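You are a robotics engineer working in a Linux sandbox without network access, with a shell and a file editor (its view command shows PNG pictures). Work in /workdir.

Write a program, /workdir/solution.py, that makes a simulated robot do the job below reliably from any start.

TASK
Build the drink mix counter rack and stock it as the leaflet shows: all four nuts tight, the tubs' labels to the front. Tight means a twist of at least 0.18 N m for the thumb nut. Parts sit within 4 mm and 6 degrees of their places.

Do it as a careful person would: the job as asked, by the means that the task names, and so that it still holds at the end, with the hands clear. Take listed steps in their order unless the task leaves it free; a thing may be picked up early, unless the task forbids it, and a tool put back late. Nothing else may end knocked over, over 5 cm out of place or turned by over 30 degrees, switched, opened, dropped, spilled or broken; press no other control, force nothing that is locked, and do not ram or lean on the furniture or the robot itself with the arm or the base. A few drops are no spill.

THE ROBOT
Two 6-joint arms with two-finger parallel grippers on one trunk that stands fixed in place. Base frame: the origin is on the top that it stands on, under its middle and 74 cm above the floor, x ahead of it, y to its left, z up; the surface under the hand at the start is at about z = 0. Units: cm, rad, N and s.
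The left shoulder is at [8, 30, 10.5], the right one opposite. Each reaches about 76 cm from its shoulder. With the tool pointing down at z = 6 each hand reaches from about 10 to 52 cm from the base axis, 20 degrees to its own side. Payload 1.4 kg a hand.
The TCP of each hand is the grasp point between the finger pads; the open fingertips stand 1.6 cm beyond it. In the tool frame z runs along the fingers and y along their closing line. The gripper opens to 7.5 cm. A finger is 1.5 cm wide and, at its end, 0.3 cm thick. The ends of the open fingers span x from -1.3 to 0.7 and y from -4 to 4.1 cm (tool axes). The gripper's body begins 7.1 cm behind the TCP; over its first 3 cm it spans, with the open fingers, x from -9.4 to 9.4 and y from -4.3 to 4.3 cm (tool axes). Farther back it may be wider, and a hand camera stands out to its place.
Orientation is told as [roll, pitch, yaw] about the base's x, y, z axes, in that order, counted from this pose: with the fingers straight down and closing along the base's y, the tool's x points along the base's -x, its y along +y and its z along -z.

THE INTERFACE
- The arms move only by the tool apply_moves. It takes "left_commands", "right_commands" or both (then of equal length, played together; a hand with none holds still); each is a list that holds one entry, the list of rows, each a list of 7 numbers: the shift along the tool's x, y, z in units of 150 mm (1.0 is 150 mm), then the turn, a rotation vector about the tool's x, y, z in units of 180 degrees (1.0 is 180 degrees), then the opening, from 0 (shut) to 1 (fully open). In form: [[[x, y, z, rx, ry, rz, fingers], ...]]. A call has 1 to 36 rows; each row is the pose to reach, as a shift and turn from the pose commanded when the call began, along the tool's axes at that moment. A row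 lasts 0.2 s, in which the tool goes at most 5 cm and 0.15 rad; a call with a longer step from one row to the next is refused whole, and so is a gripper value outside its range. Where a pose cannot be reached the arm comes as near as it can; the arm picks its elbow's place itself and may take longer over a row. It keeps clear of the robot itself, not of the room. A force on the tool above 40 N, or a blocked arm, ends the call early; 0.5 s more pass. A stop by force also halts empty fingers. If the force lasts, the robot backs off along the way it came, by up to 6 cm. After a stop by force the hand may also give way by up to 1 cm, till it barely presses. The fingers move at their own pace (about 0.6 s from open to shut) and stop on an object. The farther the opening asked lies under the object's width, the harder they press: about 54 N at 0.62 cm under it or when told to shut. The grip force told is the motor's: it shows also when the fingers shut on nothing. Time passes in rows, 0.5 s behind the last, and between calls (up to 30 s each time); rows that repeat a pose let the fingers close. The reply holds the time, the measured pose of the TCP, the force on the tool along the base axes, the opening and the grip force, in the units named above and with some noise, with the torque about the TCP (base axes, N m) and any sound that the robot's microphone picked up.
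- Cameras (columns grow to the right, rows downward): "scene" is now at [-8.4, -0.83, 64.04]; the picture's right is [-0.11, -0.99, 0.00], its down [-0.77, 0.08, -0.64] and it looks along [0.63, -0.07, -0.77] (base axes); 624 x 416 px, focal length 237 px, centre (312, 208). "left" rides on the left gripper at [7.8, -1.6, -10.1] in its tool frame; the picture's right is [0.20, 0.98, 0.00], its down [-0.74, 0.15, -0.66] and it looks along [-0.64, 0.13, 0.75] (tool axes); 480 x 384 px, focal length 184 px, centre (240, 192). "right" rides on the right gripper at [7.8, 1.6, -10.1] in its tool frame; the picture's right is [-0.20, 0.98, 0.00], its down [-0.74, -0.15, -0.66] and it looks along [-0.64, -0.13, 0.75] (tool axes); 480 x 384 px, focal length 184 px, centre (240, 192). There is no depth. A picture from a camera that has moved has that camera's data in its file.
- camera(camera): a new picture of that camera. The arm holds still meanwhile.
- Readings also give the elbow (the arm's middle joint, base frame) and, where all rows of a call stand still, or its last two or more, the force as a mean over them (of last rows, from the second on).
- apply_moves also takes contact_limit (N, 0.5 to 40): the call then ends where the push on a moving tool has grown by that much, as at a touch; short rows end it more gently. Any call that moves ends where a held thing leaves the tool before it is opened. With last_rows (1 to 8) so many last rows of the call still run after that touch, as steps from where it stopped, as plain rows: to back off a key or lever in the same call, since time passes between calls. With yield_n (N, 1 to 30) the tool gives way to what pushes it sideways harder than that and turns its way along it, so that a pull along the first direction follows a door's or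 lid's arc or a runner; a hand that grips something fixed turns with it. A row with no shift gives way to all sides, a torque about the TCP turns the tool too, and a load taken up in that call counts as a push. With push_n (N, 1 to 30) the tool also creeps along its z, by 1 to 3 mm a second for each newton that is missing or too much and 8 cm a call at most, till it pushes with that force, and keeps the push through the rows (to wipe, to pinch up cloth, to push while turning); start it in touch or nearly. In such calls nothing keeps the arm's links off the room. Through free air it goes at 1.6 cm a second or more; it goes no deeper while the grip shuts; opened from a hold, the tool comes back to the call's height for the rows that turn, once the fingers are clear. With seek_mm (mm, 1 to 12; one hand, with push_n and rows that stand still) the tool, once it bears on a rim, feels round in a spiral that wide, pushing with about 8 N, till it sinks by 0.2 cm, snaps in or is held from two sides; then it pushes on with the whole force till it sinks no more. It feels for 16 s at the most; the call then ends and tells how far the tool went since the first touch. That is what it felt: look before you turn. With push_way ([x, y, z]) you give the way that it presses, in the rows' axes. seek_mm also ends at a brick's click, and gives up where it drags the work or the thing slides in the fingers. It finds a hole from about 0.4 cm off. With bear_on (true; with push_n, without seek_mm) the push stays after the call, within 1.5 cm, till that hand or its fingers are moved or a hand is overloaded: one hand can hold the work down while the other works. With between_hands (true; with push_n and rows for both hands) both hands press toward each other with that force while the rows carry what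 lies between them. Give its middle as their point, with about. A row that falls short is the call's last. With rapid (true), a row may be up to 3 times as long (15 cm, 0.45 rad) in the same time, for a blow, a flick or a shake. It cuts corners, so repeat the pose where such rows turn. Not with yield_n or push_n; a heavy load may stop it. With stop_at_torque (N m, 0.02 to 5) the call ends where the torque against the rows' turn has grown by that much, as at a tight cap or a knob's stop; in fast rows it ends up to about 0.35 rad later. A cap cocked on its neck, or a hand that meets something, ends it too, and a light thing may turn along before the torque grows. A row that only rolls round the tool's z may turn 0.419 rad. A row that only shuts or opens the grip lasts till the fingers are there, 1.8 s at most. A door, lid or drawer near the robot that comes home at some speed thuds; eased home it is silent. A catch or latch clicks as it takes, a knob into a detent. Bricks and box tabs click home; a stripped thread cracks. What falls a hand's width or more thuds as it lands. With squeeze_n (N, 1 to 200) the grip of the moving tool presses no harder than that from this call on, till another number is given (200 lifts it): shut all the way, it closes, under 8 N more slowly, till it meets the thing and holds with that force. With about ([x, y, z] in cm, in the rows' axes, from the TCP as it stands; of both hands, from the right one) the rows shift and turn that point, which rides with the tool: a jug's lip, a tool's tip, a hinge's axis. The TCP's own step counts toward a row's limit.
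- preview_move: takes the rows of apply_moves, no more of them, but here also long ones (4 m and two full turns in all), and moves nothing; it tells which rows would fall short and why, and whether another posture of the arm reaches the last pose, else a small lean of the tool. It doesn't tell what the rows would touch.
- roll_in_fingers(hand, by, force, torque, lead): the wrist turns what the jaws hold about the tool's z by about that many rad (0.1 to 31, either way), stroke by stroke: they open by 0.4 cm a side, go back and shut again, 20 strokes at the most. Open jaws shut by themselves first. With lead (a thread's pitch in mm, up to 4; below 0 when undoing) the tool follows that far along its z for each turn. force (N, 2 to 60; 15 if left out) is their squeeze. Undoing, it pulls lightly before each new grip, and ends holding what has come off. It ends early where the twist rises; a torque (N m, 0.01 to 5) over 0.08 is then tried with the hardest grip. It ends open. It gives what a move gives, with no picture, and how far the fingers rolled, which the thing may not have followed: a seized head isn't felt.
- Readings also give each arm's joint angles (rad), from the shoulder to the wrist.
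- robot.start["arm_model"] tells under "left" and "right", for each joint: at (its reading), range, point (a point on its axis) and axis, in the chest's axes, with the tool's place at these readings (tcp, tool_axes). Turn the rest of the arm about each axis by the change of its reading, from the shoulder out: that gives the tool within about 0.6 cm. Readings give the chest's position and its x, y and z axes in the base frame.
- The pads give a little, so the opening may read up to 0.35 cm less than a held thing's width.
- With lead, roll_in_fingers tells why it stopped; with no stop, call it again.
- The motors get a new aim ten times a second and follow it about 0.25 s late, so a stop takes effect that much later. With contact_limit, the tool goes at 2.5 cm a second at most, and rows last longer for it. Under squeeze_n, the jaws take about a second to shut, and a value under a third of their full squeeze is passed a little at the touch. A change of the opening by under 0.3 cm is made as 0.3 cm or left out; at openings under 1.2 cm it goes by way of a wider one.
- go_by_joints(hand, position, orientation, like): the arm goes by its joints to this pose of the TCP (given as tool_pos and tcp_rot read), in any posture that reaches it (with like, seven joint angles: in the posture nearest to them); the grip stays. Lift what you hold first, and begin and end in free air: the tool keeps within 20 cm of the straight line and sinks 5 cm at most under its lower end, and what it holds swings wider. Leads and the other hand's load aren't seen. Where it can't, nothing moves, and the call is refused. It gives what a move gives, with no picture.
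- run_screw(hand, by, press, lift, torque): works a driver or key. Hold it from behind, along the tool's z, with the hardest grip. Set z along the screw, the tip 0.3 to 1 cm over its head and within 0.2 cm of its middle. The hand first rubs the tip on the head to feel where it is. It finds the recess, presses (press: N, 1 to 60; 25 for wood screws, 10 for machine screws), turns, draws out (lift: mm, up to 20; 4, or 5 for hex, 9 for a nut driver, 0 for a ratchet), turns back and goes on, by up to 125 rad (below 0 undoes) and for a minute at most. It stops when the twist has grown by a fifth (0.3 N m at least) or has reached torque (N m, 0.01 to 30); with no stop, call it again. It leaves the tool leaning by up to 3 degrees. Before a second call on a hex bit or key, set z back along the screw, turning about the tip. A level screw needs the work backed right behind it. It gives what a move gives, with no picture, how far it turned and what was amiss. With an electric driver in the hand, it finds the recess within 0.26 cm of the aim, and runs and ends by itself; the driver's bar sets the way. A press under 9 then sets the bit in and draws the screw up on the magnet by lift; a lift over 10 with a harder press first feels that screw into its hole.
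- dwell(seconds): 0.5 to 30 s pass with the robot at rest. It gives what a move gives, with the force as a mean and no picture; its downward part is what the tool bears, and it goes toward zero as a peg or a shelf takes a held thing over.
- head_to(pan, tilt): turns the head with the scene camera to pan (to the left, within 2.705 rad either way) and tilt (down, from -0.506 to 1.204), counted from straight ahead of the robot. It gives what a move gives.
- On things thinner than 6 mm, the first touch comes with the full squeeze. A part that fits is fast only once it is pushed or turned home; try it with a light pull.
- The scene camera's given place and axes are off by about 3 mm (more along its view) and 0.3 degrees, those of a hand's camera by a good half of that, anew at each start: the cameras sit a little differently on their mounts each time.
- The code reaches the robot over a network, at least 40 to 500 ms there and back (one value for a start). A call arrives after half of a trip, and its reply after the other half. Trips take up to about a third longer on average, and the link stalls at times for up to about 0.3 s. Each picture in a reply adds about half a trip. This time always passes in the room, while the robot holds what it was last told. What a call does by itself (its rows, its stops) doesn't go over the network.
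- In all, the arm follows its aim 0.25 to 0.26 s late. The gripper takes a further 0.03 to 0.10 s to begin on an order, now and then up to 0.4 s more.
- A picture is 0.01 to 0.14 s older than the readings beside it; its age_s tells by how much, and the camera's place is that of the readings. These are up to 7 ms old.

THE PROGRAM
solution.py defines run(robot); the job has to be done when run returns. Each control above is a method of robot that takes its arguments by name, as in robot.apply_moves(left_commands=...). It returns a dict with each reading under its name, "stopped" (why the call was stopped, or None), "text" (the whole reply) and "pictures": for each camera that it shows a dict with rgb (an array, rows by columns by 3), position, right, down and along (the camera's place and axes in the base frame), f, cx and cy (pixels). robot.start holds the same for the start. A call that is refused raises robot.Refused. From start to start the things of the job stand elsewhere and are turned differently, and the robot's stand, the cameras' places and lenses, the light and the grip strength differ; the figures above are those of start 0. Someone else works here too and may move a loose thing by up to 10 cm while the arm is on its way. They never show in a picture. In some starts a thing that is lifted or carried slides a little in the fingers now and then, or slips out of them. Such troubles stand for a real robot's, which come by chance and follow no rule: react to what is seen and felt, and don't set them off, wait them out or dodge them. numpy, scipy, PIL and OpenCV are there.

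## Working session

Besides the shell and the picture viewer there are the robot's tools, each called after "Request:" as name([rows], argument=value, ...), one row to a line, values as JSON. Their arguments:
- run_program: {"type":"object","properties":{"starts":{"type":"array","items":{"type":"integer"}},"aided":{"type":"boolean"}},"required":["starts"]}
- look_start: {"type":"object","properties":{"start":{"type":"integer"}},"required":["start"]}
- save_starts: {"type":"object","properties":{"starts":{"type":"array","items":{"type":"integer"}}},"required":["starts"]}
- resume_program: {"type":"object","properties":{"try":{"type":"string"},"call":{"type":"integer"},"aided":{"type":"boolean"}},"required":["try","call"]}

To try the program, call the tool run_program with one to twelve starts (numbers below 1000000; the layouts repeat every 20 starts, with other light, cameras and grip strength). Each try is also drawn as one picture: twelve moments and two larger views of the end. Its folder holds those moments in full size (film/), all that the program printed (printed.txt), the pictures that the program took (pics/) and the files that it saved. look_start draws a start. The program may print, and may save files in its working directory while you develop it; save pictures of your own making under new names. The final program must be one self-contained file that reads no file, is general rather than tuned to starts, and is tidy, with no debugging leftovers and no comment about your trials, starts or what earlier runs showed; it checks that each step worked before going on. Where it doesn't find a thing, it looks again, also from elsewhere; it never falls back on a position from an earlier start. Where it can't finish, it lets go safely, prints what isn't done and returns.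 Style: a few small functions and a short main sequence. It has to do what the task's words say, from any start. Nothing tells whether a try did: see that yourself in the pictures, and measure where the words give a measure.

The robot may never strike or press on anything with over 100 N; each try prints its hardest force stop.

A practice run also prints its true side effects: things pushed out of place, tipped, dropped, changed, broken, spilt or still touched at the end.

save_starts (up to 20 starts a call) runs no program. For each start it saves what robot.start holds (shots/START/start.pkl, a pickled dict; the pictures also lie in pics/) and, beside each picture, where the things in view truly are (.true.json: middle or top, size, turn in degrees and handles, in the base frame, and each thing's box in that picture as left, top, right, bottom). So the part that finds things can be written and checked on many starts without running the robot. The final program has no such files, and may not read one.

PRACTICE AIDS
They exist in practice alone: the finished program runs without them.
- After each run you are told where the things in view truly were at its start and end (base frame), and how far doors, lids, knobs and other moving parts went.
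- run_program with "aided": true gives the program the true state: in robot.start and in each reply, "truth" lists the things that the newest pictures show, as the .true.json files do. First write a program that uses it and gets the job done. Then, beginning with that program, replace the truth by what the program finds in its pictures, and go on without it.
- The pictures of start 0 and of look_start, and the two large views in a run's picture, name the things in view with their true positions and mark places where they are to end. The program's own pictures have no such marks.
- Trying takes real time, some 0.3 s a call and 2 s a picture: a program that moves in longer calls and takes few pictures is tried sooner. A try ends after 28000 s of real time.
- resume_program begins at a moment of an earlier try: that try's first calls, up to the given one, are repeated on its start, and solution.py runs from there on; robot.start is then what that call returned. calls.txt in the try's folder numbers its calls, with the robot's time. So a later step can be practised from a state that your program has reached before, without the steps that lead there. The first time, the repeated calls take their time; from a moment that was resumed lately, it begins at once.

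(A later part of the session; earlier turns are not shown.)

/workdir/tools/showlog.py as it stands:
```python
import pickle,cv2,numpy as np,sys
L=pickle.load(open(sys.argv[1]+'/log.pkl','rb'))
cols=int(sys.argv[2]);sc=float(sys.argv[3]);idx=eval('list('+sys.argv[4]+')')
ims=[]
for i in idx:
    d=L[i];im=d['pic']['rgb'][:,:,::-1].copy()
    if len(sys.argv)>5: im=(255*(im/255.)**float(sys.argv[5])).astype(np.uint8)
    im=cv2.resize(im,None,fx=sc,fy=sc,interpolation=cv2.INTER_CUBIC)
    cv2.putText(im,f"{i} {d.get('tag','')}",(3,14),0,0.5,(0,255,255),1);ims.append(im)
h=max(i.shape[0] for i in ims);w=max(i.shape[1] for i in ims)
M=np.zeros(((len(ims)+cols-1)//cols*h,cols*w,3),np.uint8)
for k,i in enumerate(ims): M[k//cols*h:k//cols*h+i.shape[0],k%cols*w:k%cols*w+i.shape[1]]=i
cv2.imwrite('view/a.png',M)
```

Request:
run_program(starts=[0], aided=true)

```text
start 0: the program ran to its end; ended at 72 s after 57 calls; force stops 0; side effects: none; picture: runs/004_start0/film.png
truly, at the start (base frame, cm): counter rack base middle [30.5, -19.2, 1.3], turned -87.0 degrees; side frame middle [42.7, 11.4, 10.7], turned -98.0 degrees; side frame middle [42.0, 6.2, 10.7], turned -98.0 degrees; header sign middle [43.4, 16.5, 4.6], turned -8.0 degrees; small shelf middle [33.6, -38.0, 0.9], turned 0.0 degrees; orange drink mix tub middle [45.5, -4.6, 3.1], turned -54.0 degrees; orange drink mix tub middle [49.0, -29.0, 3.1], turned -50.0 degrees; orange drink mix tub middle [50.5, -36.5, 3.1], turned -105.0 degrees; small shelf middle [31.1, -46.7, 0.9], turned 4.0 degrees; lemon drink mix tub middle [48.9, -13.2, 3.1], turned -133.0 degrees; lemon drink mix tub middle [49.7, -20.4, 3.1], turned -77.0 degrees; lemon drink mix tub middle [49.5, -49.1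, 3.1], turned 76.0 degrees; thumb nut middle [17.5, 16.0, 0.8], turned -64.0 degrees; thumb nut middle [26.5, 8.9, 0.8], turned -77.0 degrees; thumb nut middle [18.0, 2.3, 0.8], turned -60.0 degrees; thumb nut middle [28.7, -2.2, 0.8], turned -77.0 degrees
truly, at the end (base frame, cm): counter rack base middle [30.5, -19.2, 1.3], turned -87.0 degrees; side frame middle [42.7, 11.4, 10.7], turned -98.0 degrees; side frame middle [42.0, 6.2, 10.7], turned -98.0 degrees; header sign middle [43.4, 16.5, 4.6], turned -8.0 degrees; small shelf middle [33.6, -38.0, 0.9], turned 0.0 degrees; orange drink mix tub middle [45.5, -4.6, 3.1], turned -54.0 degrees; orange drink mix tub middle [49.0, -29.0, 3.1], turned -50.0 degrees; orange drink mix tub middle [50.5, -36.5, 3.1], turned -105.0 degrees; small shelf middle [31.1, -46.7, 0.9], turned 4.0 degrees; lemon drink mix tub middle [48.9, -13.2, 3.1], turned -133.0 degrees; lemon drink mix tub middle [49.7, -20.4, 3.1], turned -77.0 degrees; lemon drink mix tub middle [49.5, -49.1, 3.1], turned 76.0 degrees; thumb nut middle [17.5, 16.0, 0.8], turned -64.0 degrees; thumb nut middle [26.5, 8.9, 0.8], turned -77.0 degrees; thumb nut middle [18.0, 2.3, 0.8], turned -60.0 degrees; thumb nut middle [28.7, -2.2, 0.8], turned -77.0 degrees
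t 19.6 cmd [ 28. -40.   7.] err [0.12 0.03 0.03] [0.11 0.   0.29] F [-1.2, 0.8, 0.6] gap 7.5 None
M right t 21.5 cmd [ 36. -42.  12.] err [-0.07 -0.17  0.15] [ 0.11 -0.23 -0.11] F [-3.2, 1.0, -1.6] gap 7.5 None
M right t 24.5 cmd [ 33. -42.   7.] err [ 0.08  0.18 -0.07] [0.33 0.36 0.58] F [2.3, -0.7, 0.7] gap 7.5 None
M right t 27.4 cmd [ 44. -31.   9.] err [-0.39 -0.14  0.12] [-0.05  0.23 -0.31] F [-1.9, 0.1, -0.7] gap 7.5 None
M right t 29.8 cmd [ 44. -15.   9.] err [-0.1  -0.    0.21] [ 0.38 -0.34  0.37] F [-2.4, -0.5, -1.3] gap 7.5 None
M right t 32.7 cmd [36. -6. 17.] err [ 0.18 -0.26 -0.5 ] [-0.5   0.56 -0.59] F [-0.5, 0.2, -1.4] gap 7.5 None
M right t 34.4 cmd [40. -2. 20.] err [-0.09  0.01  0.17] [ 0.15 -0.43 -0.35] F [-5.4, -1.4, -3.4] gap 7.5 None
M right t 36.2 cmd [42. -3. 14.] err [-0.03 -0.07  0.37] [ 0.48 -0.25 -0.3 ] F [-1.3, -1.6, 0.3] gap 7.5 None
M right t 38.1 cmd [46.  0. 24.] err [-0.01  0.15 -0.89] [-0.82  0.84  0.18] F [2.1, 1.7, -0.6] gap 7.5 None
M right t 40.6 cmd [ 30. -10.  20.] err [0.2  0.01 0.08] [ 0.37 -0.31  0.08] F [1.6, 0.9, 1.9] gap 7.5 None
M right t 43.2 cmd [31.  0.  5.] err [-0.01 -0.13  0.24] [ 0.53 -0.15  0.1 ] F [-1.8, -3.8, 0.5] gap 7.5 None
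M right t 45.5 cmd [ 30. -10.  20.] err [0.22 0.23 0.02] [ 0.08 -0.39 -0.07] F [0.7, 1.2, 0.7] gap 7.5 None
M right t 49.4 cmd [ 20. -55.  25.] err [-0.03  0.27 -0.1 ] [ 0.14 -0.03  0.54] F [-0.7, 2.3, -3.5] gap 7.5 None
M left t 51.1 cmd [32. 30. 22.] err [0.01 0.   0.18] [-0.2   0.32  0.12] F [1.9, -0.4, 1.5] gap 7.5 None
M left t 53.8 cmd [40. 24. 24.] err [0.32 0.23 0.11] [ 0.17 -1.33  0.85] F [-0.1, -0.3, -0.3] gap 7.5 None
M left t 55.7 cmd [42. 22. 14.] err [0.04 0.14 0.52] [-0.58 -0.42  0.6 ] F [-1.0, 1.2, 1.4] gap 7.5 None
M left t 58.1 cmd [30. 22. 22.] err [-0.01  0.07  0.01] [-0.22  0.1   0.01] F [2.0, -0.5, 1.8] gap 7.5 None
M left t 60.2 cmd [36.  9. 22.] err [-0.06  0.15  0.07] [-0.28 -0.25 -0.19] F [-1.3, 1.7, -1.3] gap 7.5 None
M left t 61.7 cmd [40.  9. 26.] err [-0.28 -0.01 -0.16] [-0.12  0.51  0.  ] F [-2.7, 1.0, -1.1] gap 7.5 None
M left t 64.1 cmd [28.  9. 14.] err [0.19 0.06 0.  ] [ 0.39  0.12 -0.03] F [1.7, -1.5, 0.4] gap 7.5 None
M left t 66.4 cmd [19. 16.  4.] err [ 0.18 -0.13  0.28] [-0.31 -0.47  0.09] F [-0.7, -0.8, 0.8] gap 7.5 None
M left t 69.0 cmd [25. 30. 22.] err [ 0.11 -0.01 -0.4 ] [0.45 0.32 0.14] F [-0.3, -1.3, -1.6] gap 7.5 None
M left t 71.6 cmd [20. 55. 25.] err [ 0.02 -0.35 -0.21] [-0.44  0.26 -0.58] F [-1.2, -2.5, -2.5] gap 7.5 None
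```

```bash
cd /workdir; python3 tools/showlog.py runs/004_start0 4 1 'range(12)'; cp view/a.png view/b.png; python3 tools/showlog.py runs/004_start0 4 1 'range(12,24)' 0.65
```

```text
(no output)
```

View /workdir/view/b.png

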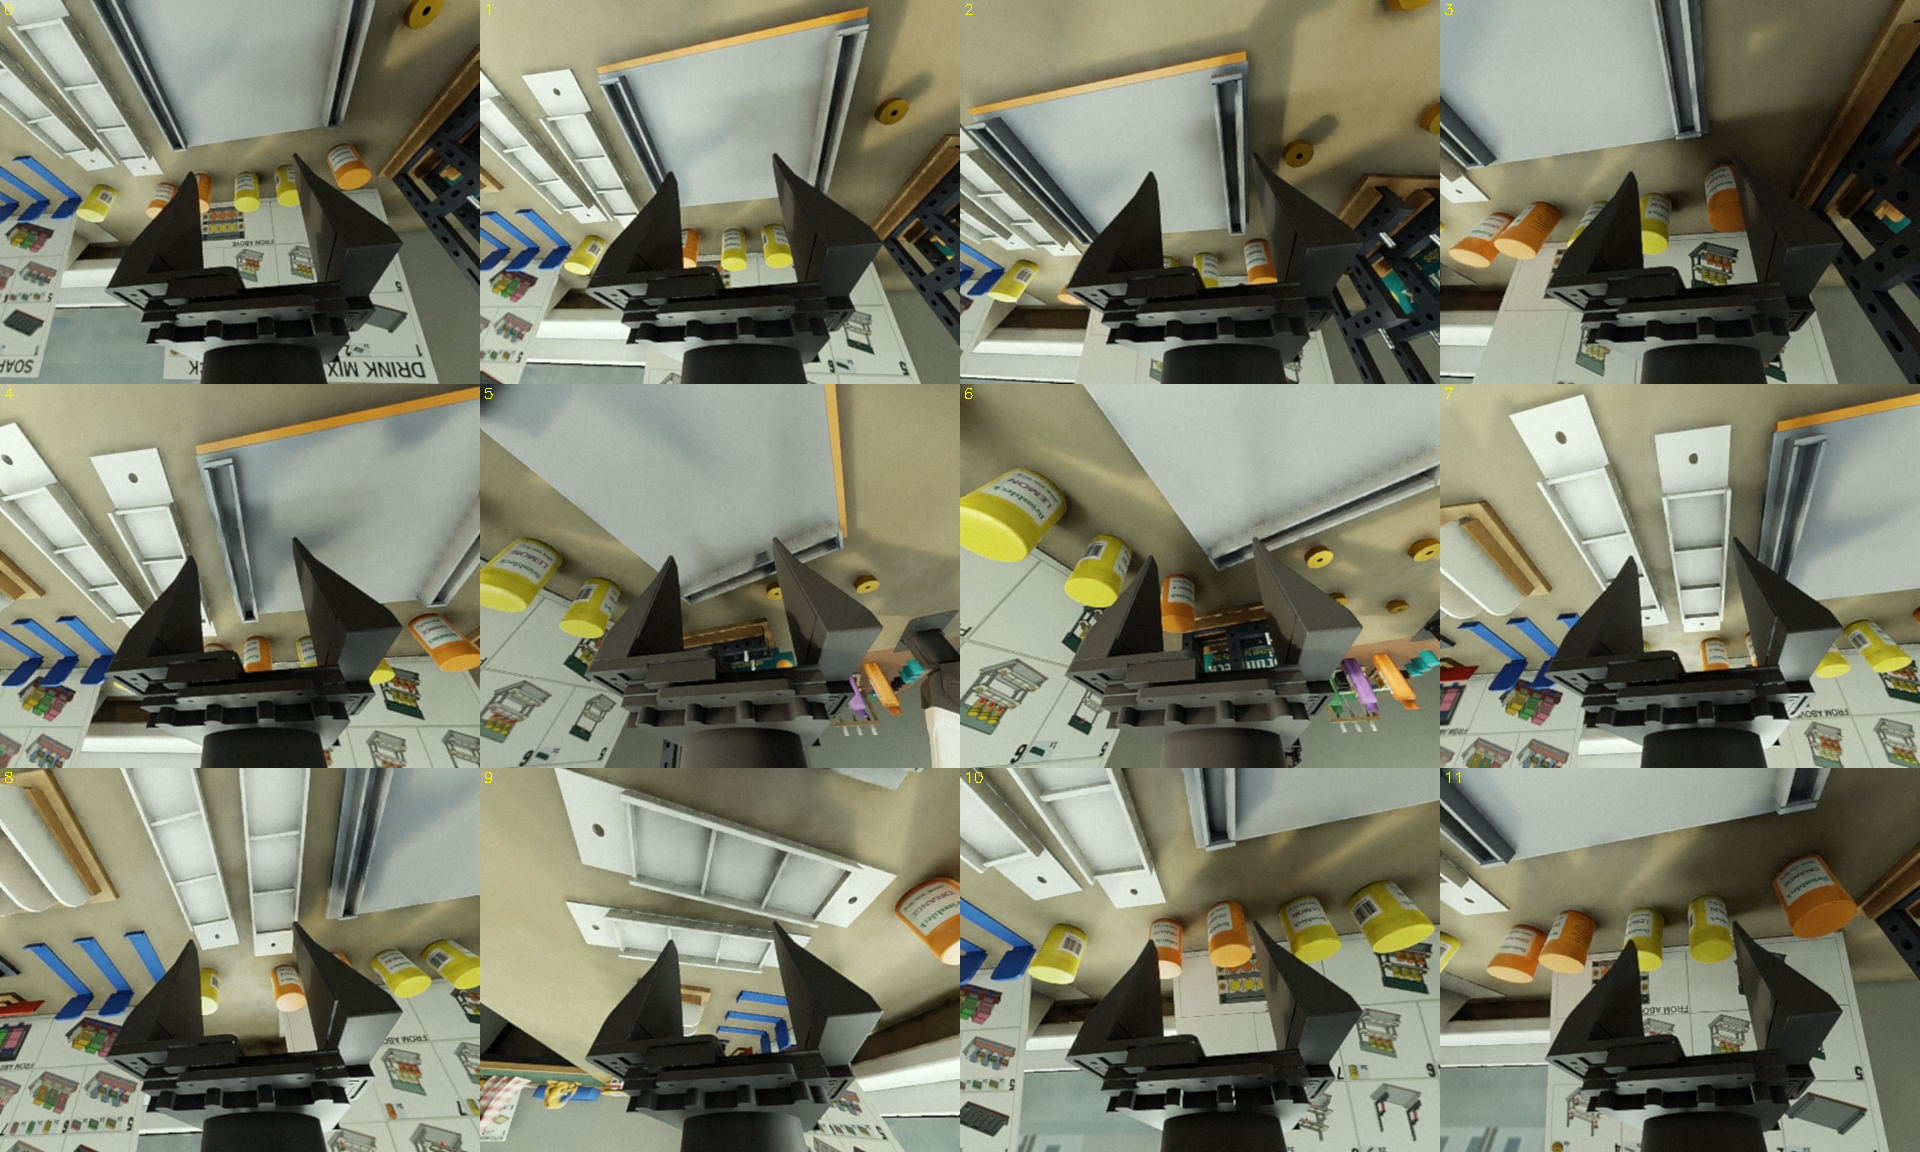

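View /workdir/view/a.png

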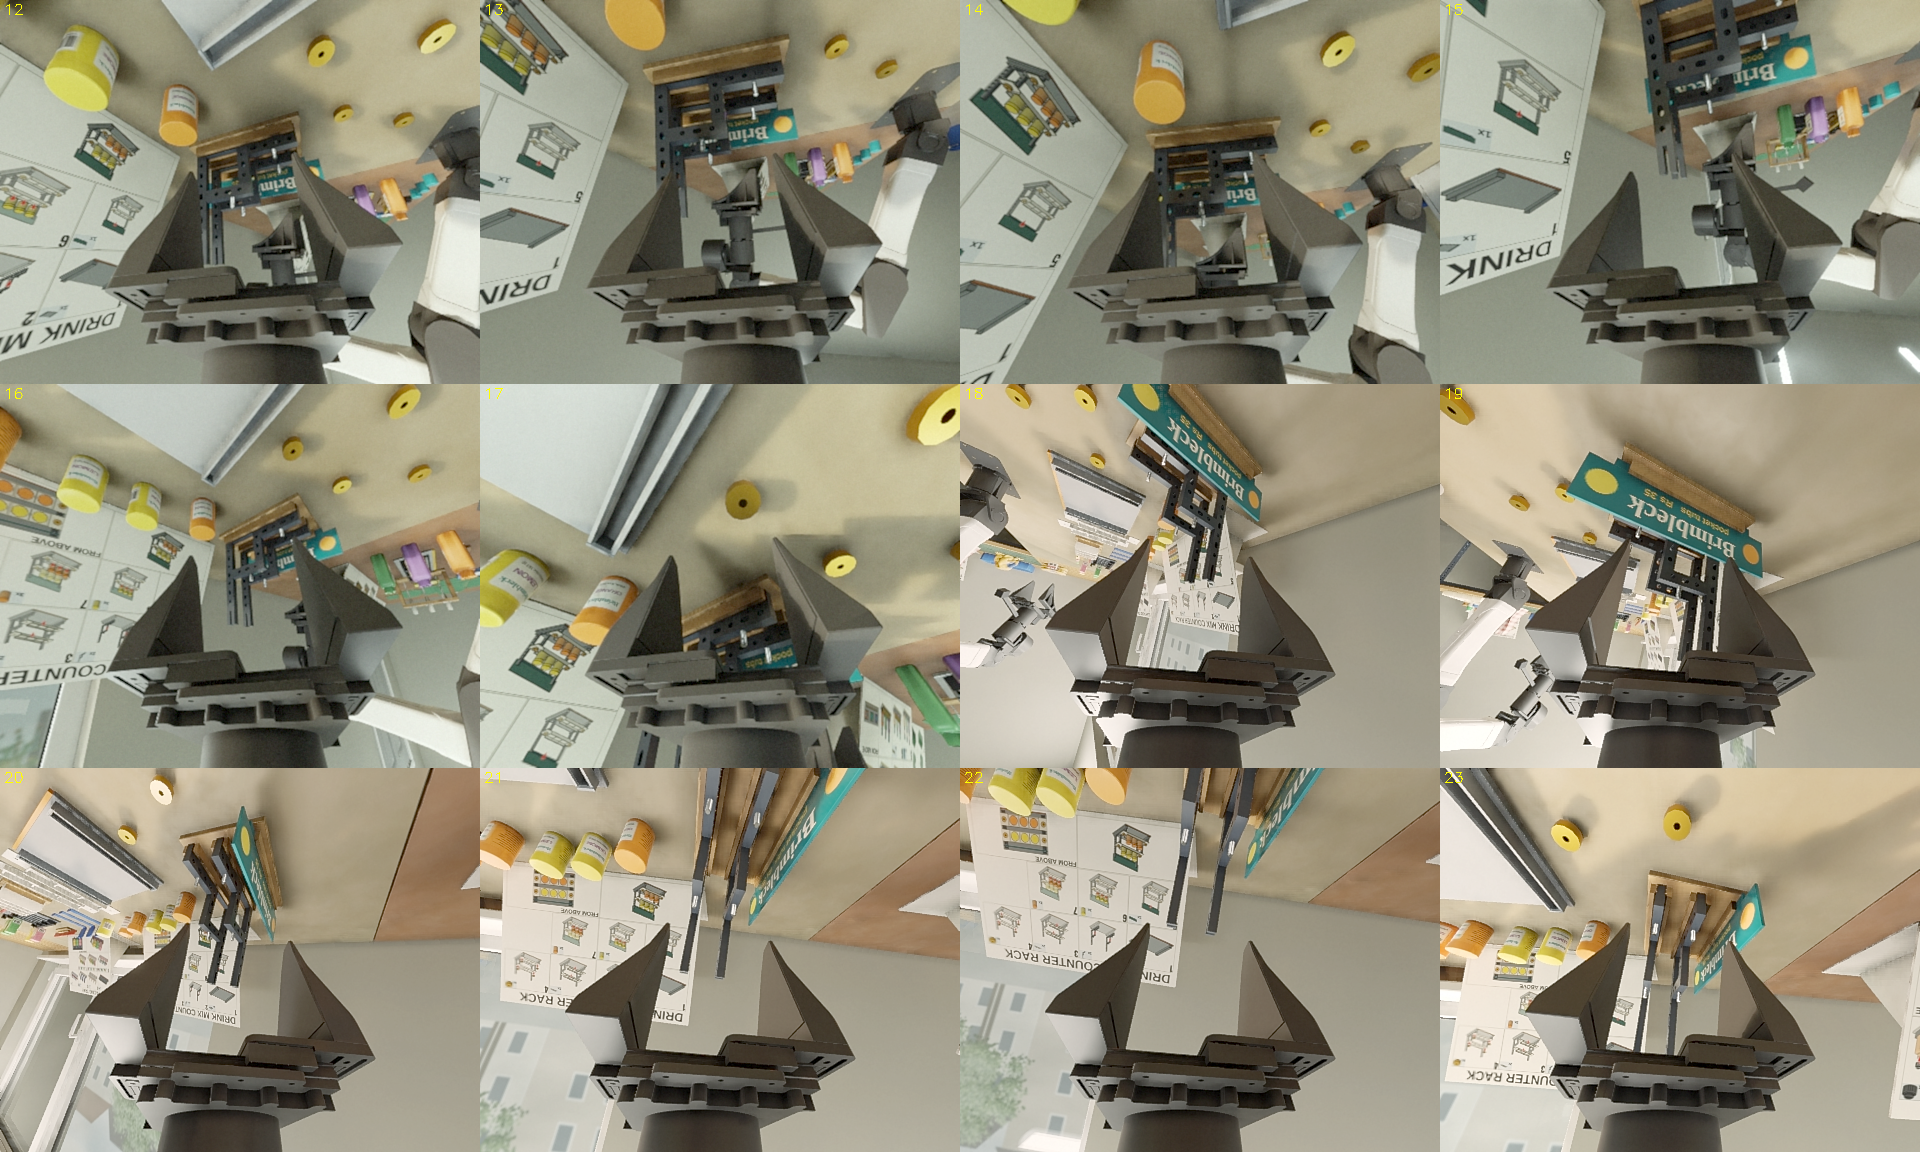

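```bash
cd /workdir; cat > tools/zoom.py <<'E'
import pickle,cv2,numpy as np,sys
# zoom.py run scale cols gamma idx:x,y,w,h ...
L=pickle.load(open(sys.argv[1]+'/log.pkl','rb'))
sc=float(sys.argv[2]);cols=int(sys.argv[3]);g=float(sys.argv[4])
ims=[]
for a in sys.argv[5:]:
    i,b=a.split(':');x,y,w,h=[int(v) for v in b.split(',')]
    im=L[int(i)]['pic']['rgb'][y:y+h,x:x+w,::-1]
    im=(255*(im/255.)**g).astype(np.uint8)
    im=cv2.resize(im,None,fx=sc,fy=sc,interpolation=cv2.INTER_CUBIC)
    for u in range((x+19)//20*20,x+w,20):
        U=int((u-x)*sc);cv2.line(im,(U,0),(U,6),(0,255,0),1);cv2.putText(im,str(u),(U+2,14),0,0.35,(0,255,0),1)
    for v in range((y+19)//20*20,y+h,20):
        V=int((v-y)*sc);cv2.line(im,(0,V),(6,V),(0,255,0),1);cv2.putText(im,str(v),(8,V+4),0,0.35,(0,255,0),1)
    ims.append(im)
h=max(i.shape[0] for i in ims);w=max(i.shape[1] for i in ims)
M=np.zeros(((len(ims)+cols-1)//cols*h,cols*w,3),np.uint8)
for k,i in enumerate(ims): M[k//cols*h:k//cols*h+i.shape[0],k%cols*w:k%cols*w+i.shape[1]]=i
cv2.imwrite('view/a.png',M)
E
python3 tools/zoom.py runs/004_start0 4 1 1.6 9:60,0,380,220; cp view/a.png view/b.png;  python3 tools/zoom.py runs/004_start0 5 2 0.5 13:150,20,190,210 15:190,0,190,190
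```

```text
(no output)
```

View /workdir/view/b.png

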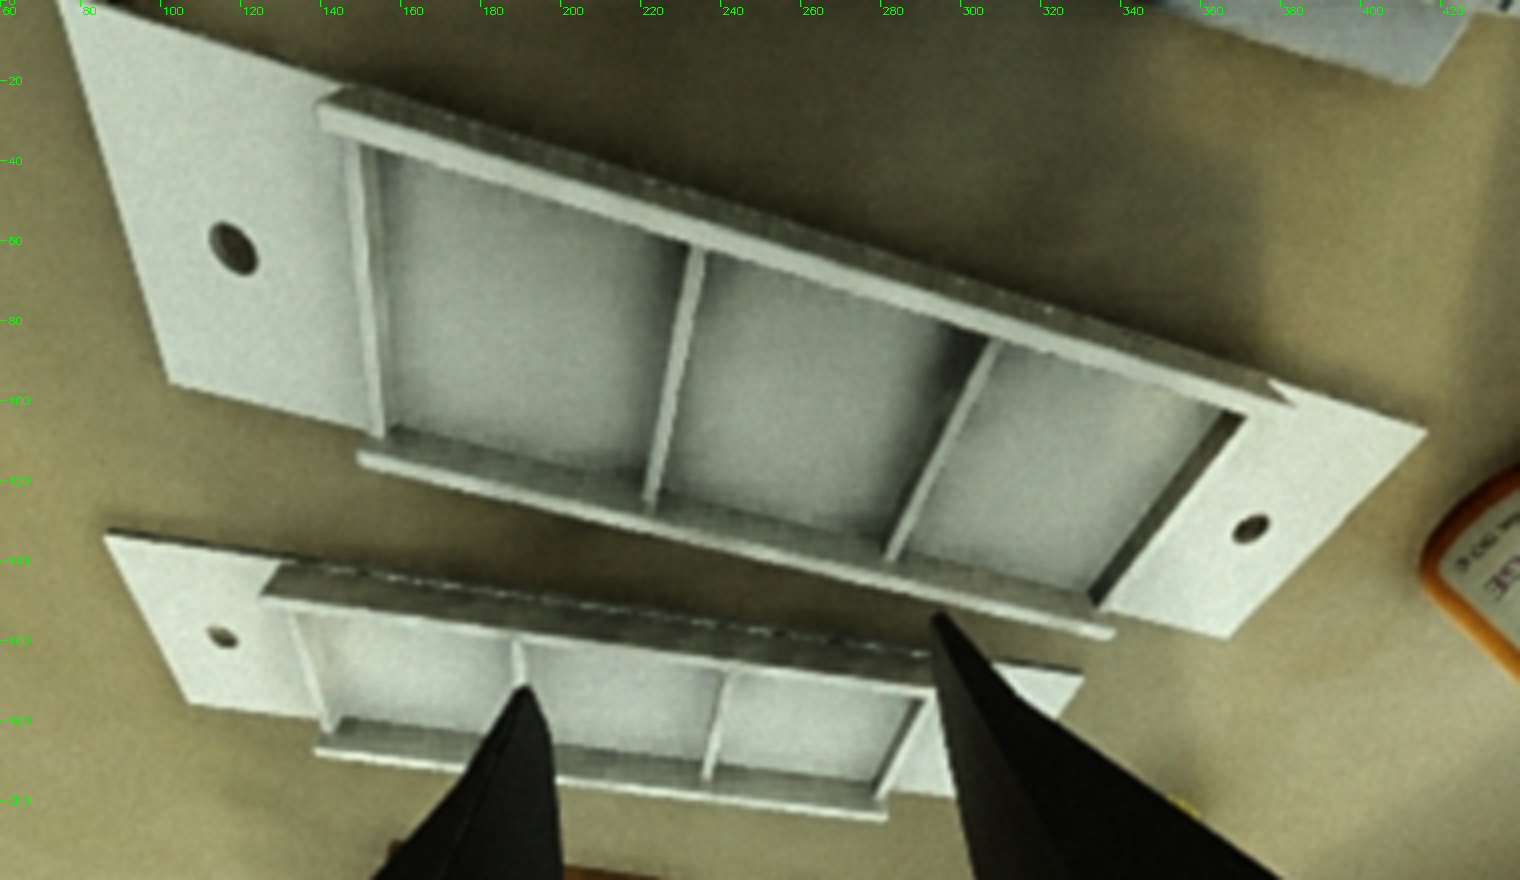

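View /workdir/view/a.png

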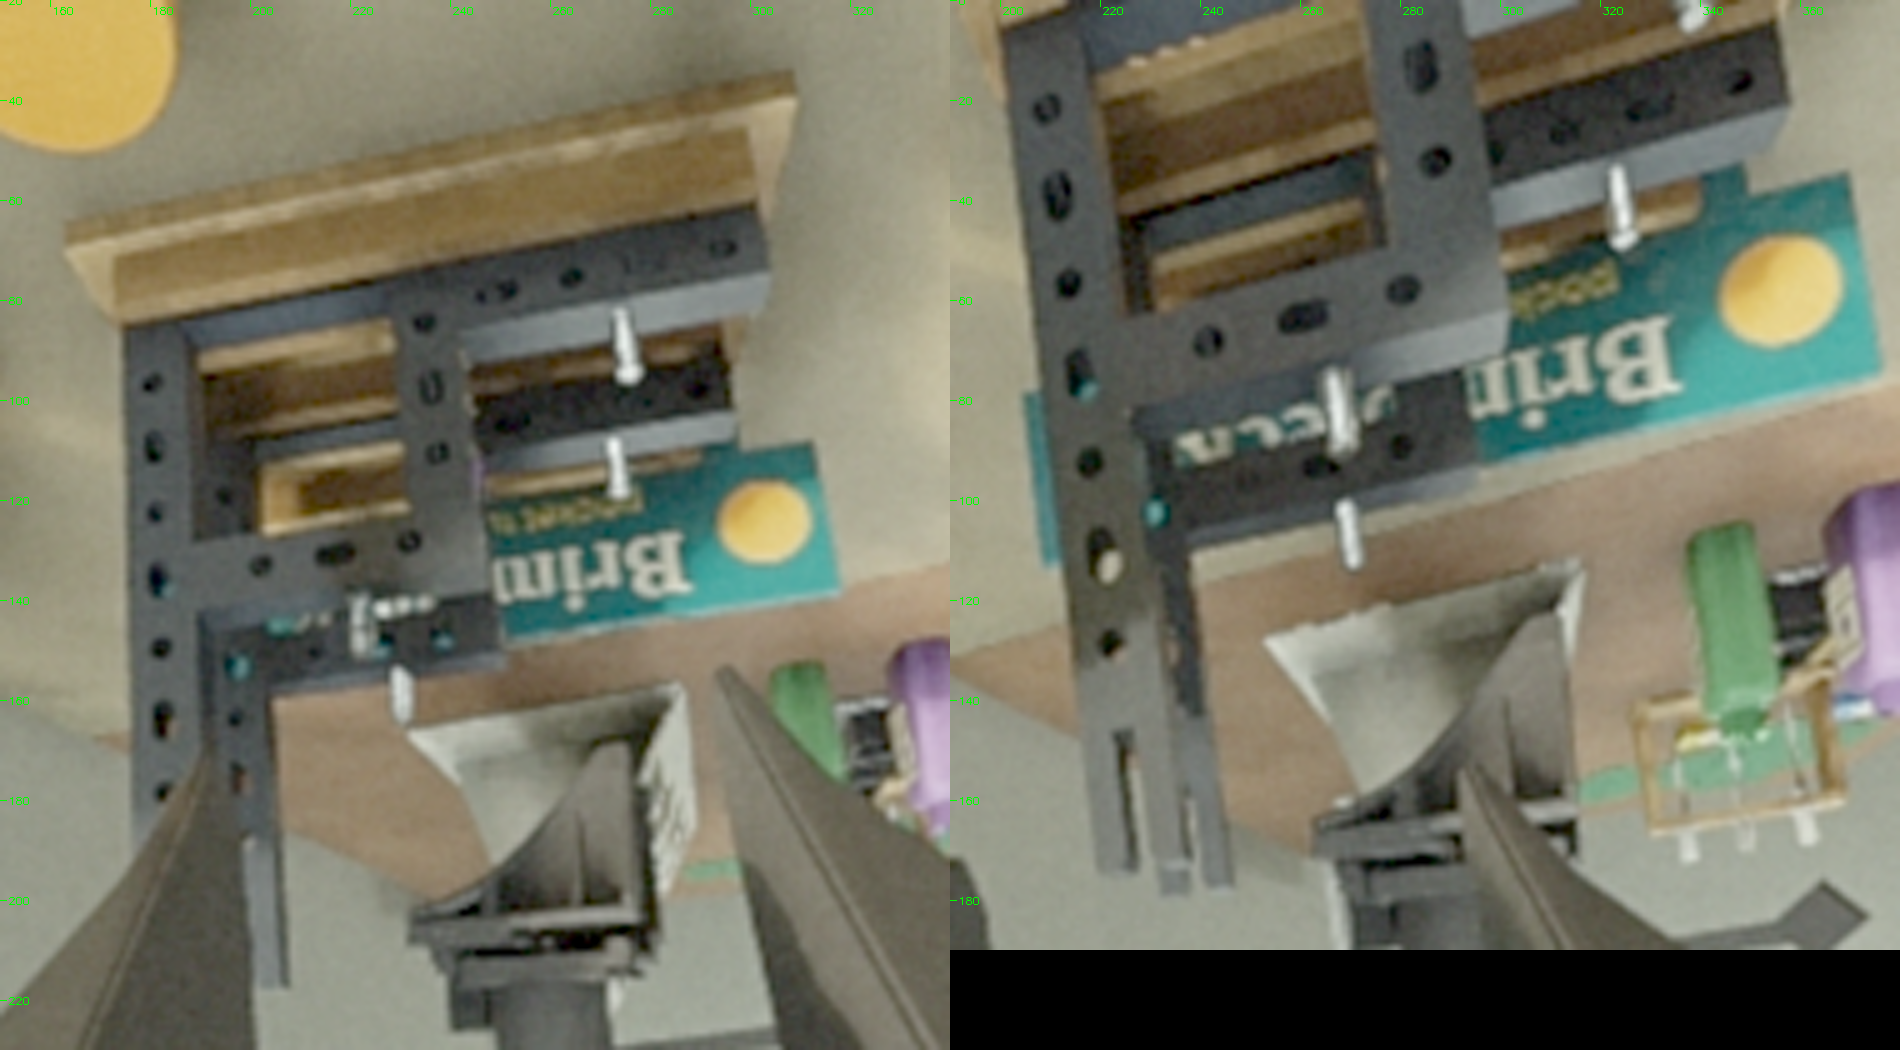

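```bash
cd /workdir; python3 - <<'E'
import pickle,cv2,numpy as np
L=pickle.load(open('runs/004_start0/log.pkl','rb'))
for t in L[12]['truth']: print(t)
print(L[12]['text'])
print({k:v for k,v in L[12]['pic'].items() if k!='rgb'})
E
ls runs/004_start0/pics | head; head -12 runs/004_start0/calls.txt | cut -c1-200; cat shots/0/pics/000_right.true.json
```

```text
{'name': 'counter rack base', 'centre': [30.5, -19.2, 1.3], 'size': [25.0, 19.5, 2.6], 'yaw': -87.0, 'tilt': 0, 'foot_top_z': [0.0, 2.6]}
{'name': 'side frame', 'centre': [42.7, 11.4, 10.7], 'size': [1.2, 17.0, 19.4], 'yaw': -98.0, 'tilt': 0, 'foot_top_z': [1.0, 20.4]}
{'name': 'side frame', 'centre': [42.0, 6.2, 10.7], 'size': [1.2, 17.0, 19.4], 'yaw': -98.0, 'tilt': 0, 'foot_top_z': [1.0, 20.4]}
{'name': 'header sign', 'centre': [43.4, 16.5, 4.6], 'size': [25.0, 0.4, 7.2], 'yaw': -8.0, 'tilt': 0, 'foot_top_z': [1.0, 8.2]}
{'name': 'small shelf', 'centre': [33.6, -38.0, 0.9], 'size': [25.0, 5.6, 1.8], 'yaw': 0.0, 'tilt': 0, 'foot_top_z': [0.0, 1.8]}
{'name': 'orange drink mix tub', 'centre': [45.5, -4.6, 3.1], 'size': [4.3, 4.3, 6.2], 'yaw': -54.0, 'tilt': 0, 'foot_top_z': [0.0, 6.2]}
{'name': 'orange drink mix tub', 'centre': [49.0, -29.0, 3.1], 'size': [4.3, 4.3, 6.2], 'yaw': -50.0, 'tilt': 0, 'foot_top_z': [0.0, 6.2]}
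{'name': 'orange drink mix tub', 'centre': [50.5, -36.5, 3.1], 'size': [4.3, 4.3, 6.2], 'yaw': -105.0, 'tilt': 0, 'foot_top_z': [0.0, 6.2]}
{'name': 'small shelf', 'centre': [31.1, -46.7, 0.9], 'size': [25.0, 5.6, 1.8], 'yaw': 4.0, 'tilt': 0, 'foot_top_z': [0.0, 1.8]}
{'name': 'lemon drink mix tub', 'centre': [48.9, -13.2, 3.1], 'size': [4.3, 4.3, 6.2], 'yaw': -133.0, 'tilt': 0, 'foot_top_z': [0.0, 6.2]}
{'name': 'lemon drink mix tub', 'centre': [49.7, -20.4, 3.1], 'size': [4.3, 4.3, 6.2], 'yaw': -77.0, 'tilt': 0, 'foot_top_z': [0.0, 6.2]}
{'name': 'thumb nut', 'centre': [17.5, 16.0, 0.8], 'size': [2.6, 2.6, 1.5], 'yaw': -64.0, 'tilt': 0, 'foot_top_z': [0.0, 1.5]}
{'name': 'thumb nut', 'centre': [26.5, 8.9, 0.8], 'size': [2.6, 2.6, 1.5], 'yaw': -77.0, 'tilt': 0, 'foot_top_z': [0.0, 1.5]}
{'name': 'thumb nut', 'centre': [18.0, 2.3, 0.8], 'size': [2.6, 2.6, 1.5], 'yaw': -60.0, 'tilt': 0, 'foot_top_z': [0.0, 1.5]}
{'name': 'thumb nut', 'centre': [28.7, -2.2, 0.8], 'size': [2.6, 2.6, 1.5], 'yaw': -77.0, 'tilt': 0, 'foot_top_z': [0.0, 1.5]}
{'name': 'frame holder', 'centre': [42.7, 11.4, 1.3], 'size': [14.0, 19.0, 2.6], 'yaw': -98.0, 'tilt': 0, 'foot_top_z': [0.0, 2.6]}
taken
{'position': array([ 30.6 , -16.65,  21.55]), 'right': array([-0.8529,  0.5116,  0.1042]), 'down': array([0.2619, 0.2468, 0.933 ]), 'along': array([ 0.4516,  0.8231, -0.3445]), 'f': 184.2, 'cx': 240.0, 'cy': 192.0, 'age_s': 0.022}
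000_left.json
000_left.png
000_right.json
000_right.png
000_scene.json
000_scene.png
003_right.json
003_right.png
005_right.json
005_right.png
1 1.2 s apply_moves
2 2.9 s apply_moves
3 3.1 s camera
4 4.7 s apply_moves
5 4.9 s camera
6 6.6 s apply_moves
7 6.8 s camera
8 8.8 s apply_moves
9 9.0 s camera
10 11.8 s apply_moves
11 11.9 s camera
12 14.7 s apply_moves
{"time_s": 0.0, "things": [{"name": "counter rack base", "centre": [30.5, -19.2, 1.3], "size": [25.0, 19.5, 2.6], "yaw": -87.0, "tilt": 0, "foot_top_z": [0.0, 2.6], "box": [202, 0, 480, 137]}, {"name": "side frame", "centre": [42.7, 11.4, 10.7], "size": [1.2, 17.0, 19.4], "yaw": -98.0, "tilt": 0, "foot_top_z": [1.0, 20.4]}, {"name": "side frame", "centre": [42.0, 6.2, 10.7], "size": [1.2, 17.0, 19.4], "yaw": -98.0, "tilt": 0, "foot_top_z": [1.0, 20.4]}, {"name": "header sign", "centre": [43.4, 16.5, 4.6], "size": [25.0, 0.4, 7.2], "yaw": -8.0, "tilt": 0, "foot_top_z": [1.0, 8.2]}, {"name": "small shelf", "centre": [33.6, -38.0, 0.9], "size": [25.0, 5.6, 1.8], "yaw": 0.0, "tilt": 0, "foot_top_z": [0.0, 1.8], "box": [89, 0, 209, 178]}, {"name": "orange drink mix tub", "centre": [45.5, -4.6, 3.1], "size": [4.3, 4.3, 6.2], "yaw": -54.0, "tilt": 0, "foot_top_z": [0.0, 6.2], "box": [422, 131, 480, 187]}, {"name": "orange drink mix tub", "centre": [49.0, -29.0, 3.1], "size": [4.3, 4.3, 6.2], "yaw": -50.0, "tilt": 0, "foot_top_z": [0.0, 6.2], "box": [239, 175, 273, 226]}, {"name": "orange drink mix tub", "centre": [50.5, -36.5, 3.1], "size": [4.3, 4.3, 6.2], "yaw": -105.0, "tilt": 0, "foot_top_z": [0.0, 6.2], "box": [199, 188, 220, 237]}, {"name": "small shelf", "centre": [31.1, -46.7, 0.9], "size": [25.0, 5.6, 1.8], "yaw": 4.0, "tilt": 0, "foot_top_z": [0.0, 1.8], "box": [0, 0, 150, 170]}, {"name": "lemon drink mix tub",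 "centre": [48.9, -13.2, 3.1], "size": [4.3, 4.3, 6.2], "yaw": -133.0, "tilt": 0, "foot_top_z": [0.0, 6.2], "box": [349, 162, 411, 215]}, {"name": "lemon drink mix tub", "centre": [49.7, -20.4, 3.1], "size": [4.3, 4.3, 6.2], "yaw": -77.0, "tilt": 0, "foot_top_z": [0.0, 6.2], "box": [314, 172, 329, 183]}, {"name": "lemon drink mix tub", "centre": [49.5, -49.1, 3.1], "size": [4.3, 4.3, 6.2], "yaw": 76.0, "tilt": 0, "foot_top_z": [0.0, 6.2], "box": [90, 190, 143, 239]}, {"name": "thumb nut", "centre": [17.5, 16.0, 0.8], "size": [2.6, 2.6, 1.5], "yaw": -64.0, "tilt": 0, "foot_top_z": [0.0, 1.5]}, {"name": "thumb nut", "centre": [26.5, 8.9, 0.8], "size": [2.6, 2.6, 1.5], "yaw": -77.0, "tilt": 0, "foot_top_z": [0.0, 1.5]}, {"name": "thumb nut", "centre": [18.0, 2.3, 0.8], "size": [2.6, 2.6, 1.5], "yaw": -60.0, "tilt": 0, "foot_top_z": [0.0, 1.5]}, {"name": "thumb nut", "centre": [28.7, -2.2, 0.8], "size": [2.6, 2.6, 1.5], "yaw": -77.0, "tilt": 0, "foot_top_z": [0.0, 1.5]}]}
```

```bash
cd /workdir; python3 tools/zoom.py runs/004_start0 7 3 1.0 2:225,40,90,90 4:180,40,90,90 17:90,90,90,90 10:205,0,90,90 2:240,160,90,90 5:290,110,90,90
```

```text
(no output)
```

View /workdir/view/a.png

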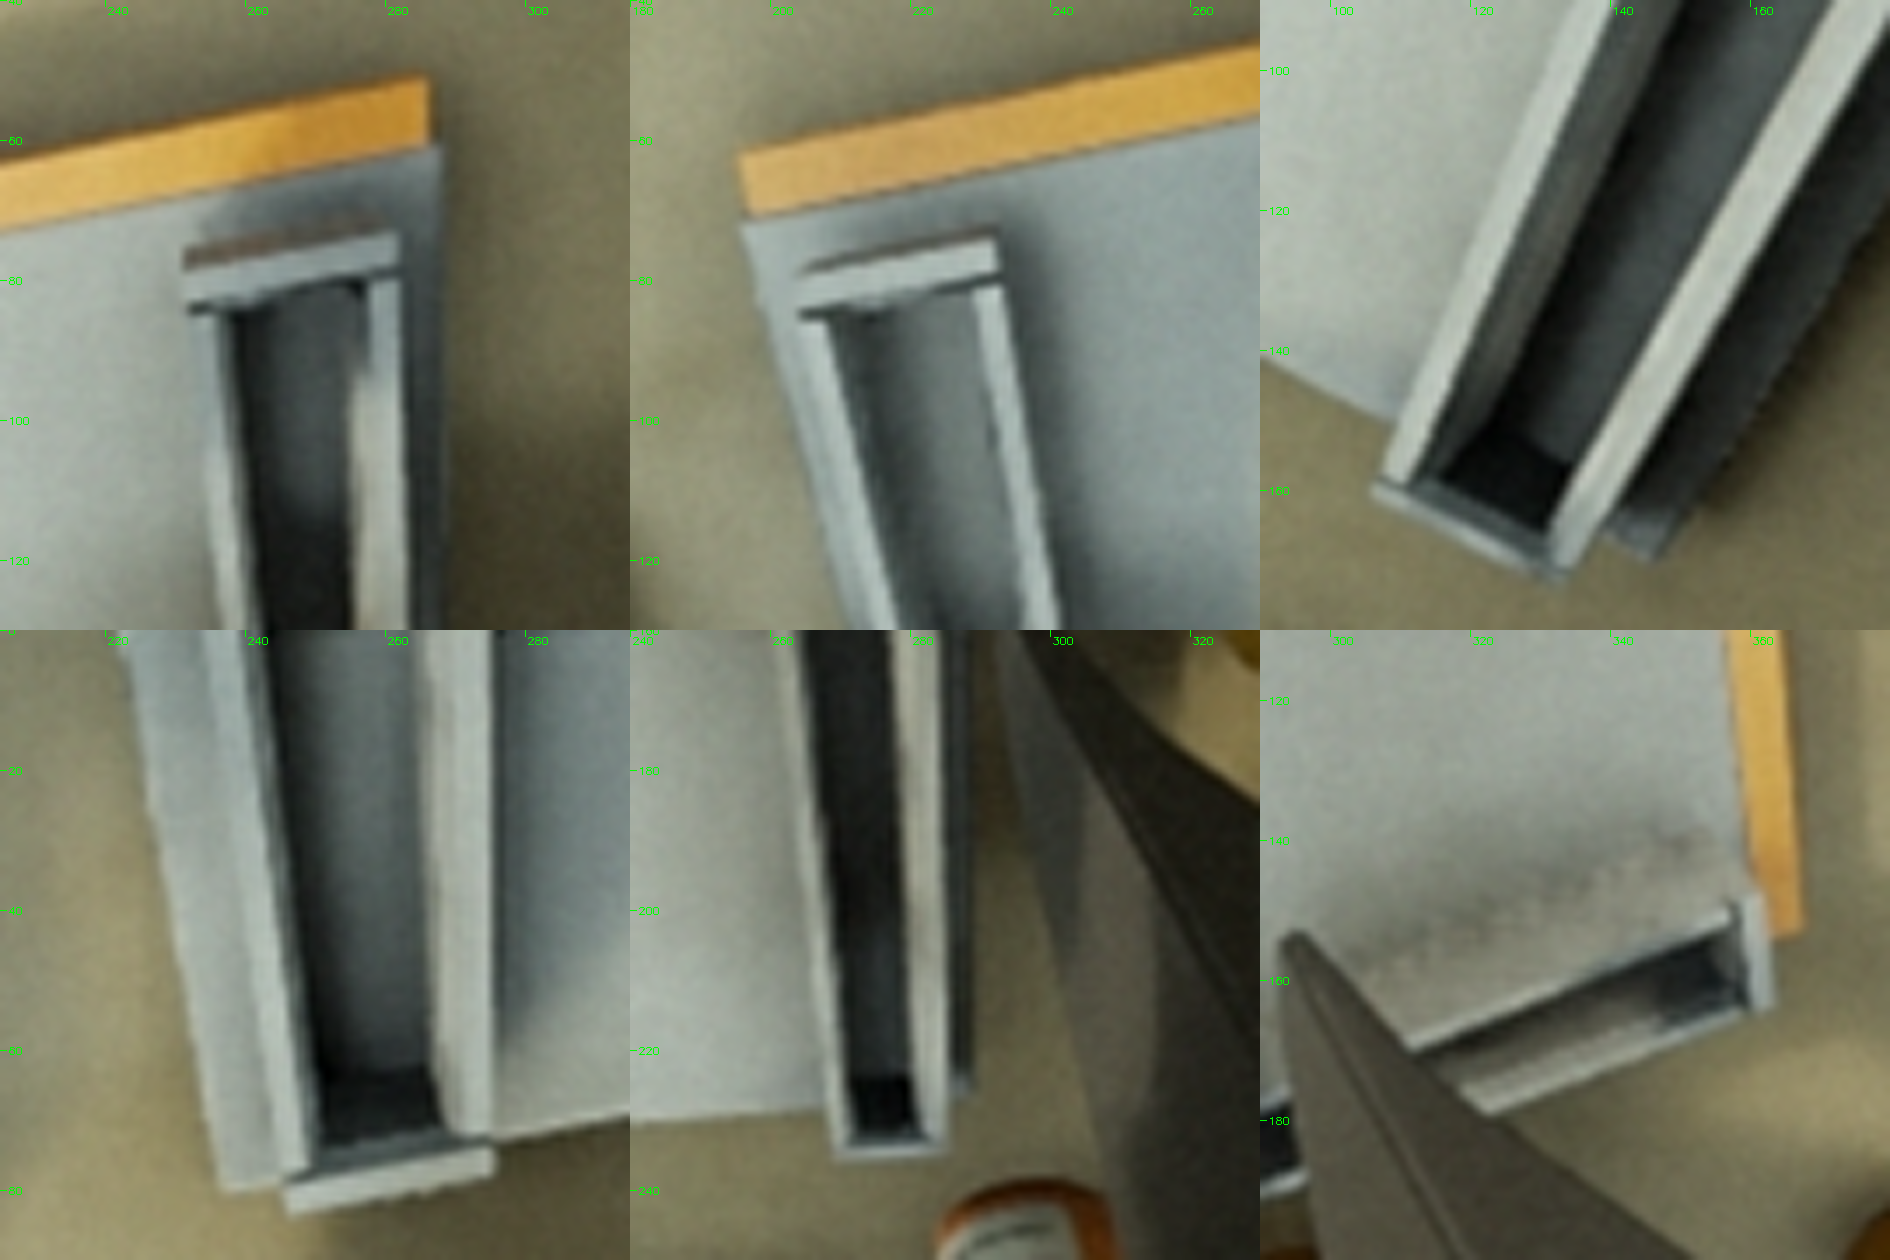

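```bash
cd /workdir; cat > tools/vis0.py <<'E'
import numpy as np,cv2,pickle
from scipy.spatial.transform import Rotation as Rot
from scipy.optimize import least_squares
def T_(R=np.eye(3),p=(0,0,0)):
    T=np.eye(4);T[:3,:3]=R;T[:3,3]=p;return T
def inv(T): return T_(T[:3,:3].T,-T[:3,:3].T@T[:3,3])
def planar(x,y,yaw,z=0): return T_(Rot.from_euler('z',yaw).as_matrix(),(x,y,z))
def tf(T,P): return P@T[:3,:3].T+T[:3,3]
def expm(v): return T_(Rot.from_rotvec(v[3:]).as_matrix(),v[:3])
def logm(T): return np.r_[T[:3,3],Rot.from_matrix(T[:3,:3]).as_rotvec()]
def camT(pic): return T_(np.array([pic['right'],pic['down'],pic['along']]).T,pic['position'])
def proj(pic,Pc): return Pc[...,:2]/np.maximum(Pc[...,2:],.5)*pic['f']+[pic['cx']-.5,pic['cy']-.5]
def ray(pic,uv):
    uv=np.atleast_2d(uv).astype(float);return np.c_[(uv-[pic['cx']-.5,pic['cy']-.5])/pic['f'],np.ones(len(uv))]
E
python3 - <<'E'
import sys;sys.path.insert(0,'/workdir/tools')
from vis0 import *
L=pickle.load(open('/workdir/runs/004_start0/log.pkl','rb'))
B=planar(30.5,-19.2,np.radians(-87))
pts={'fl':(-12.5,-9.75,.8),'fr':(12.5,-9.75,.8),'bl':(-12.5,9.75,.8),'br':(12.5,9.75,.8)}
for i in [0,1,2,4,5,10,17]:
    pic=L[i]['pic'];C=inv(camT(pic))
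    print(i,{k:proj(pic,tf(C@B,np.array(v))).round(0).tolist() for k,v in pts.items()},[proj(pic,tf(C,np.array(v))).round(0).tolist() for v in [(28.7,-2.2,1.5),(18,2.3,1.5)]])
E
python3 tools/zoom.py runs/004_start0 3 1 1.0 1:0,0,480,260 2:0,0,480,260
```

```text
0 {'fl': [386.0, -218.0], 'fr': [36.0, -38.0], 'bl': [335.0, 110.0], 'br': [170.0, 152.0]} [[413.0, -17.0], [690.0, -471.0]]
1 {'fl': [370.0, -10.0], 'fr': [102.0, 83.0], 'bl': [344.0, 181.0], 'br': [186.0, 210.0]} [[406.0, 96.0], [554.0, -109.0]]
2 {'fl': [260.0, 56.0], 'fr': [3.0, 138.0], 'bl': [286.0, 221.0], 'br': [131.0, 247.0]} [[324.0, 151.0], [426.0, -32.0]]
4 {'fl': [630.0, -82.0], 'fr': [181.0, 68.0], 'bl': [451.0, 196.0], 'br': [244.0, 228.0]} [[599.0, 86.0], [1105.0, -302.0]]
5 {'fl': [363.0, 137.0], 'fr': [-61.0, -1872.0], 'bl': [210.0, 208.0], 'br': [-104.0, 0.0]} [[295.0, 200.0], [391.0, 188.0]]
10 {'fl': [6944.0, -8169.0], 'fr': [-1955.0, -6515.0], 'bl': [667.0, -62.0], 'br': [226.0, 75.0]} [[9399.0, -6743.0], [10239.0, -8856.0]]
17 {'fl': [271.0, -168.0], 'fr': [-6852.0, -8104.0], 'bl': [135.0, 174.0], 'br': [-554.0, -104.0]} [[236.0, 114.0], [435.0, 3.0]]
```

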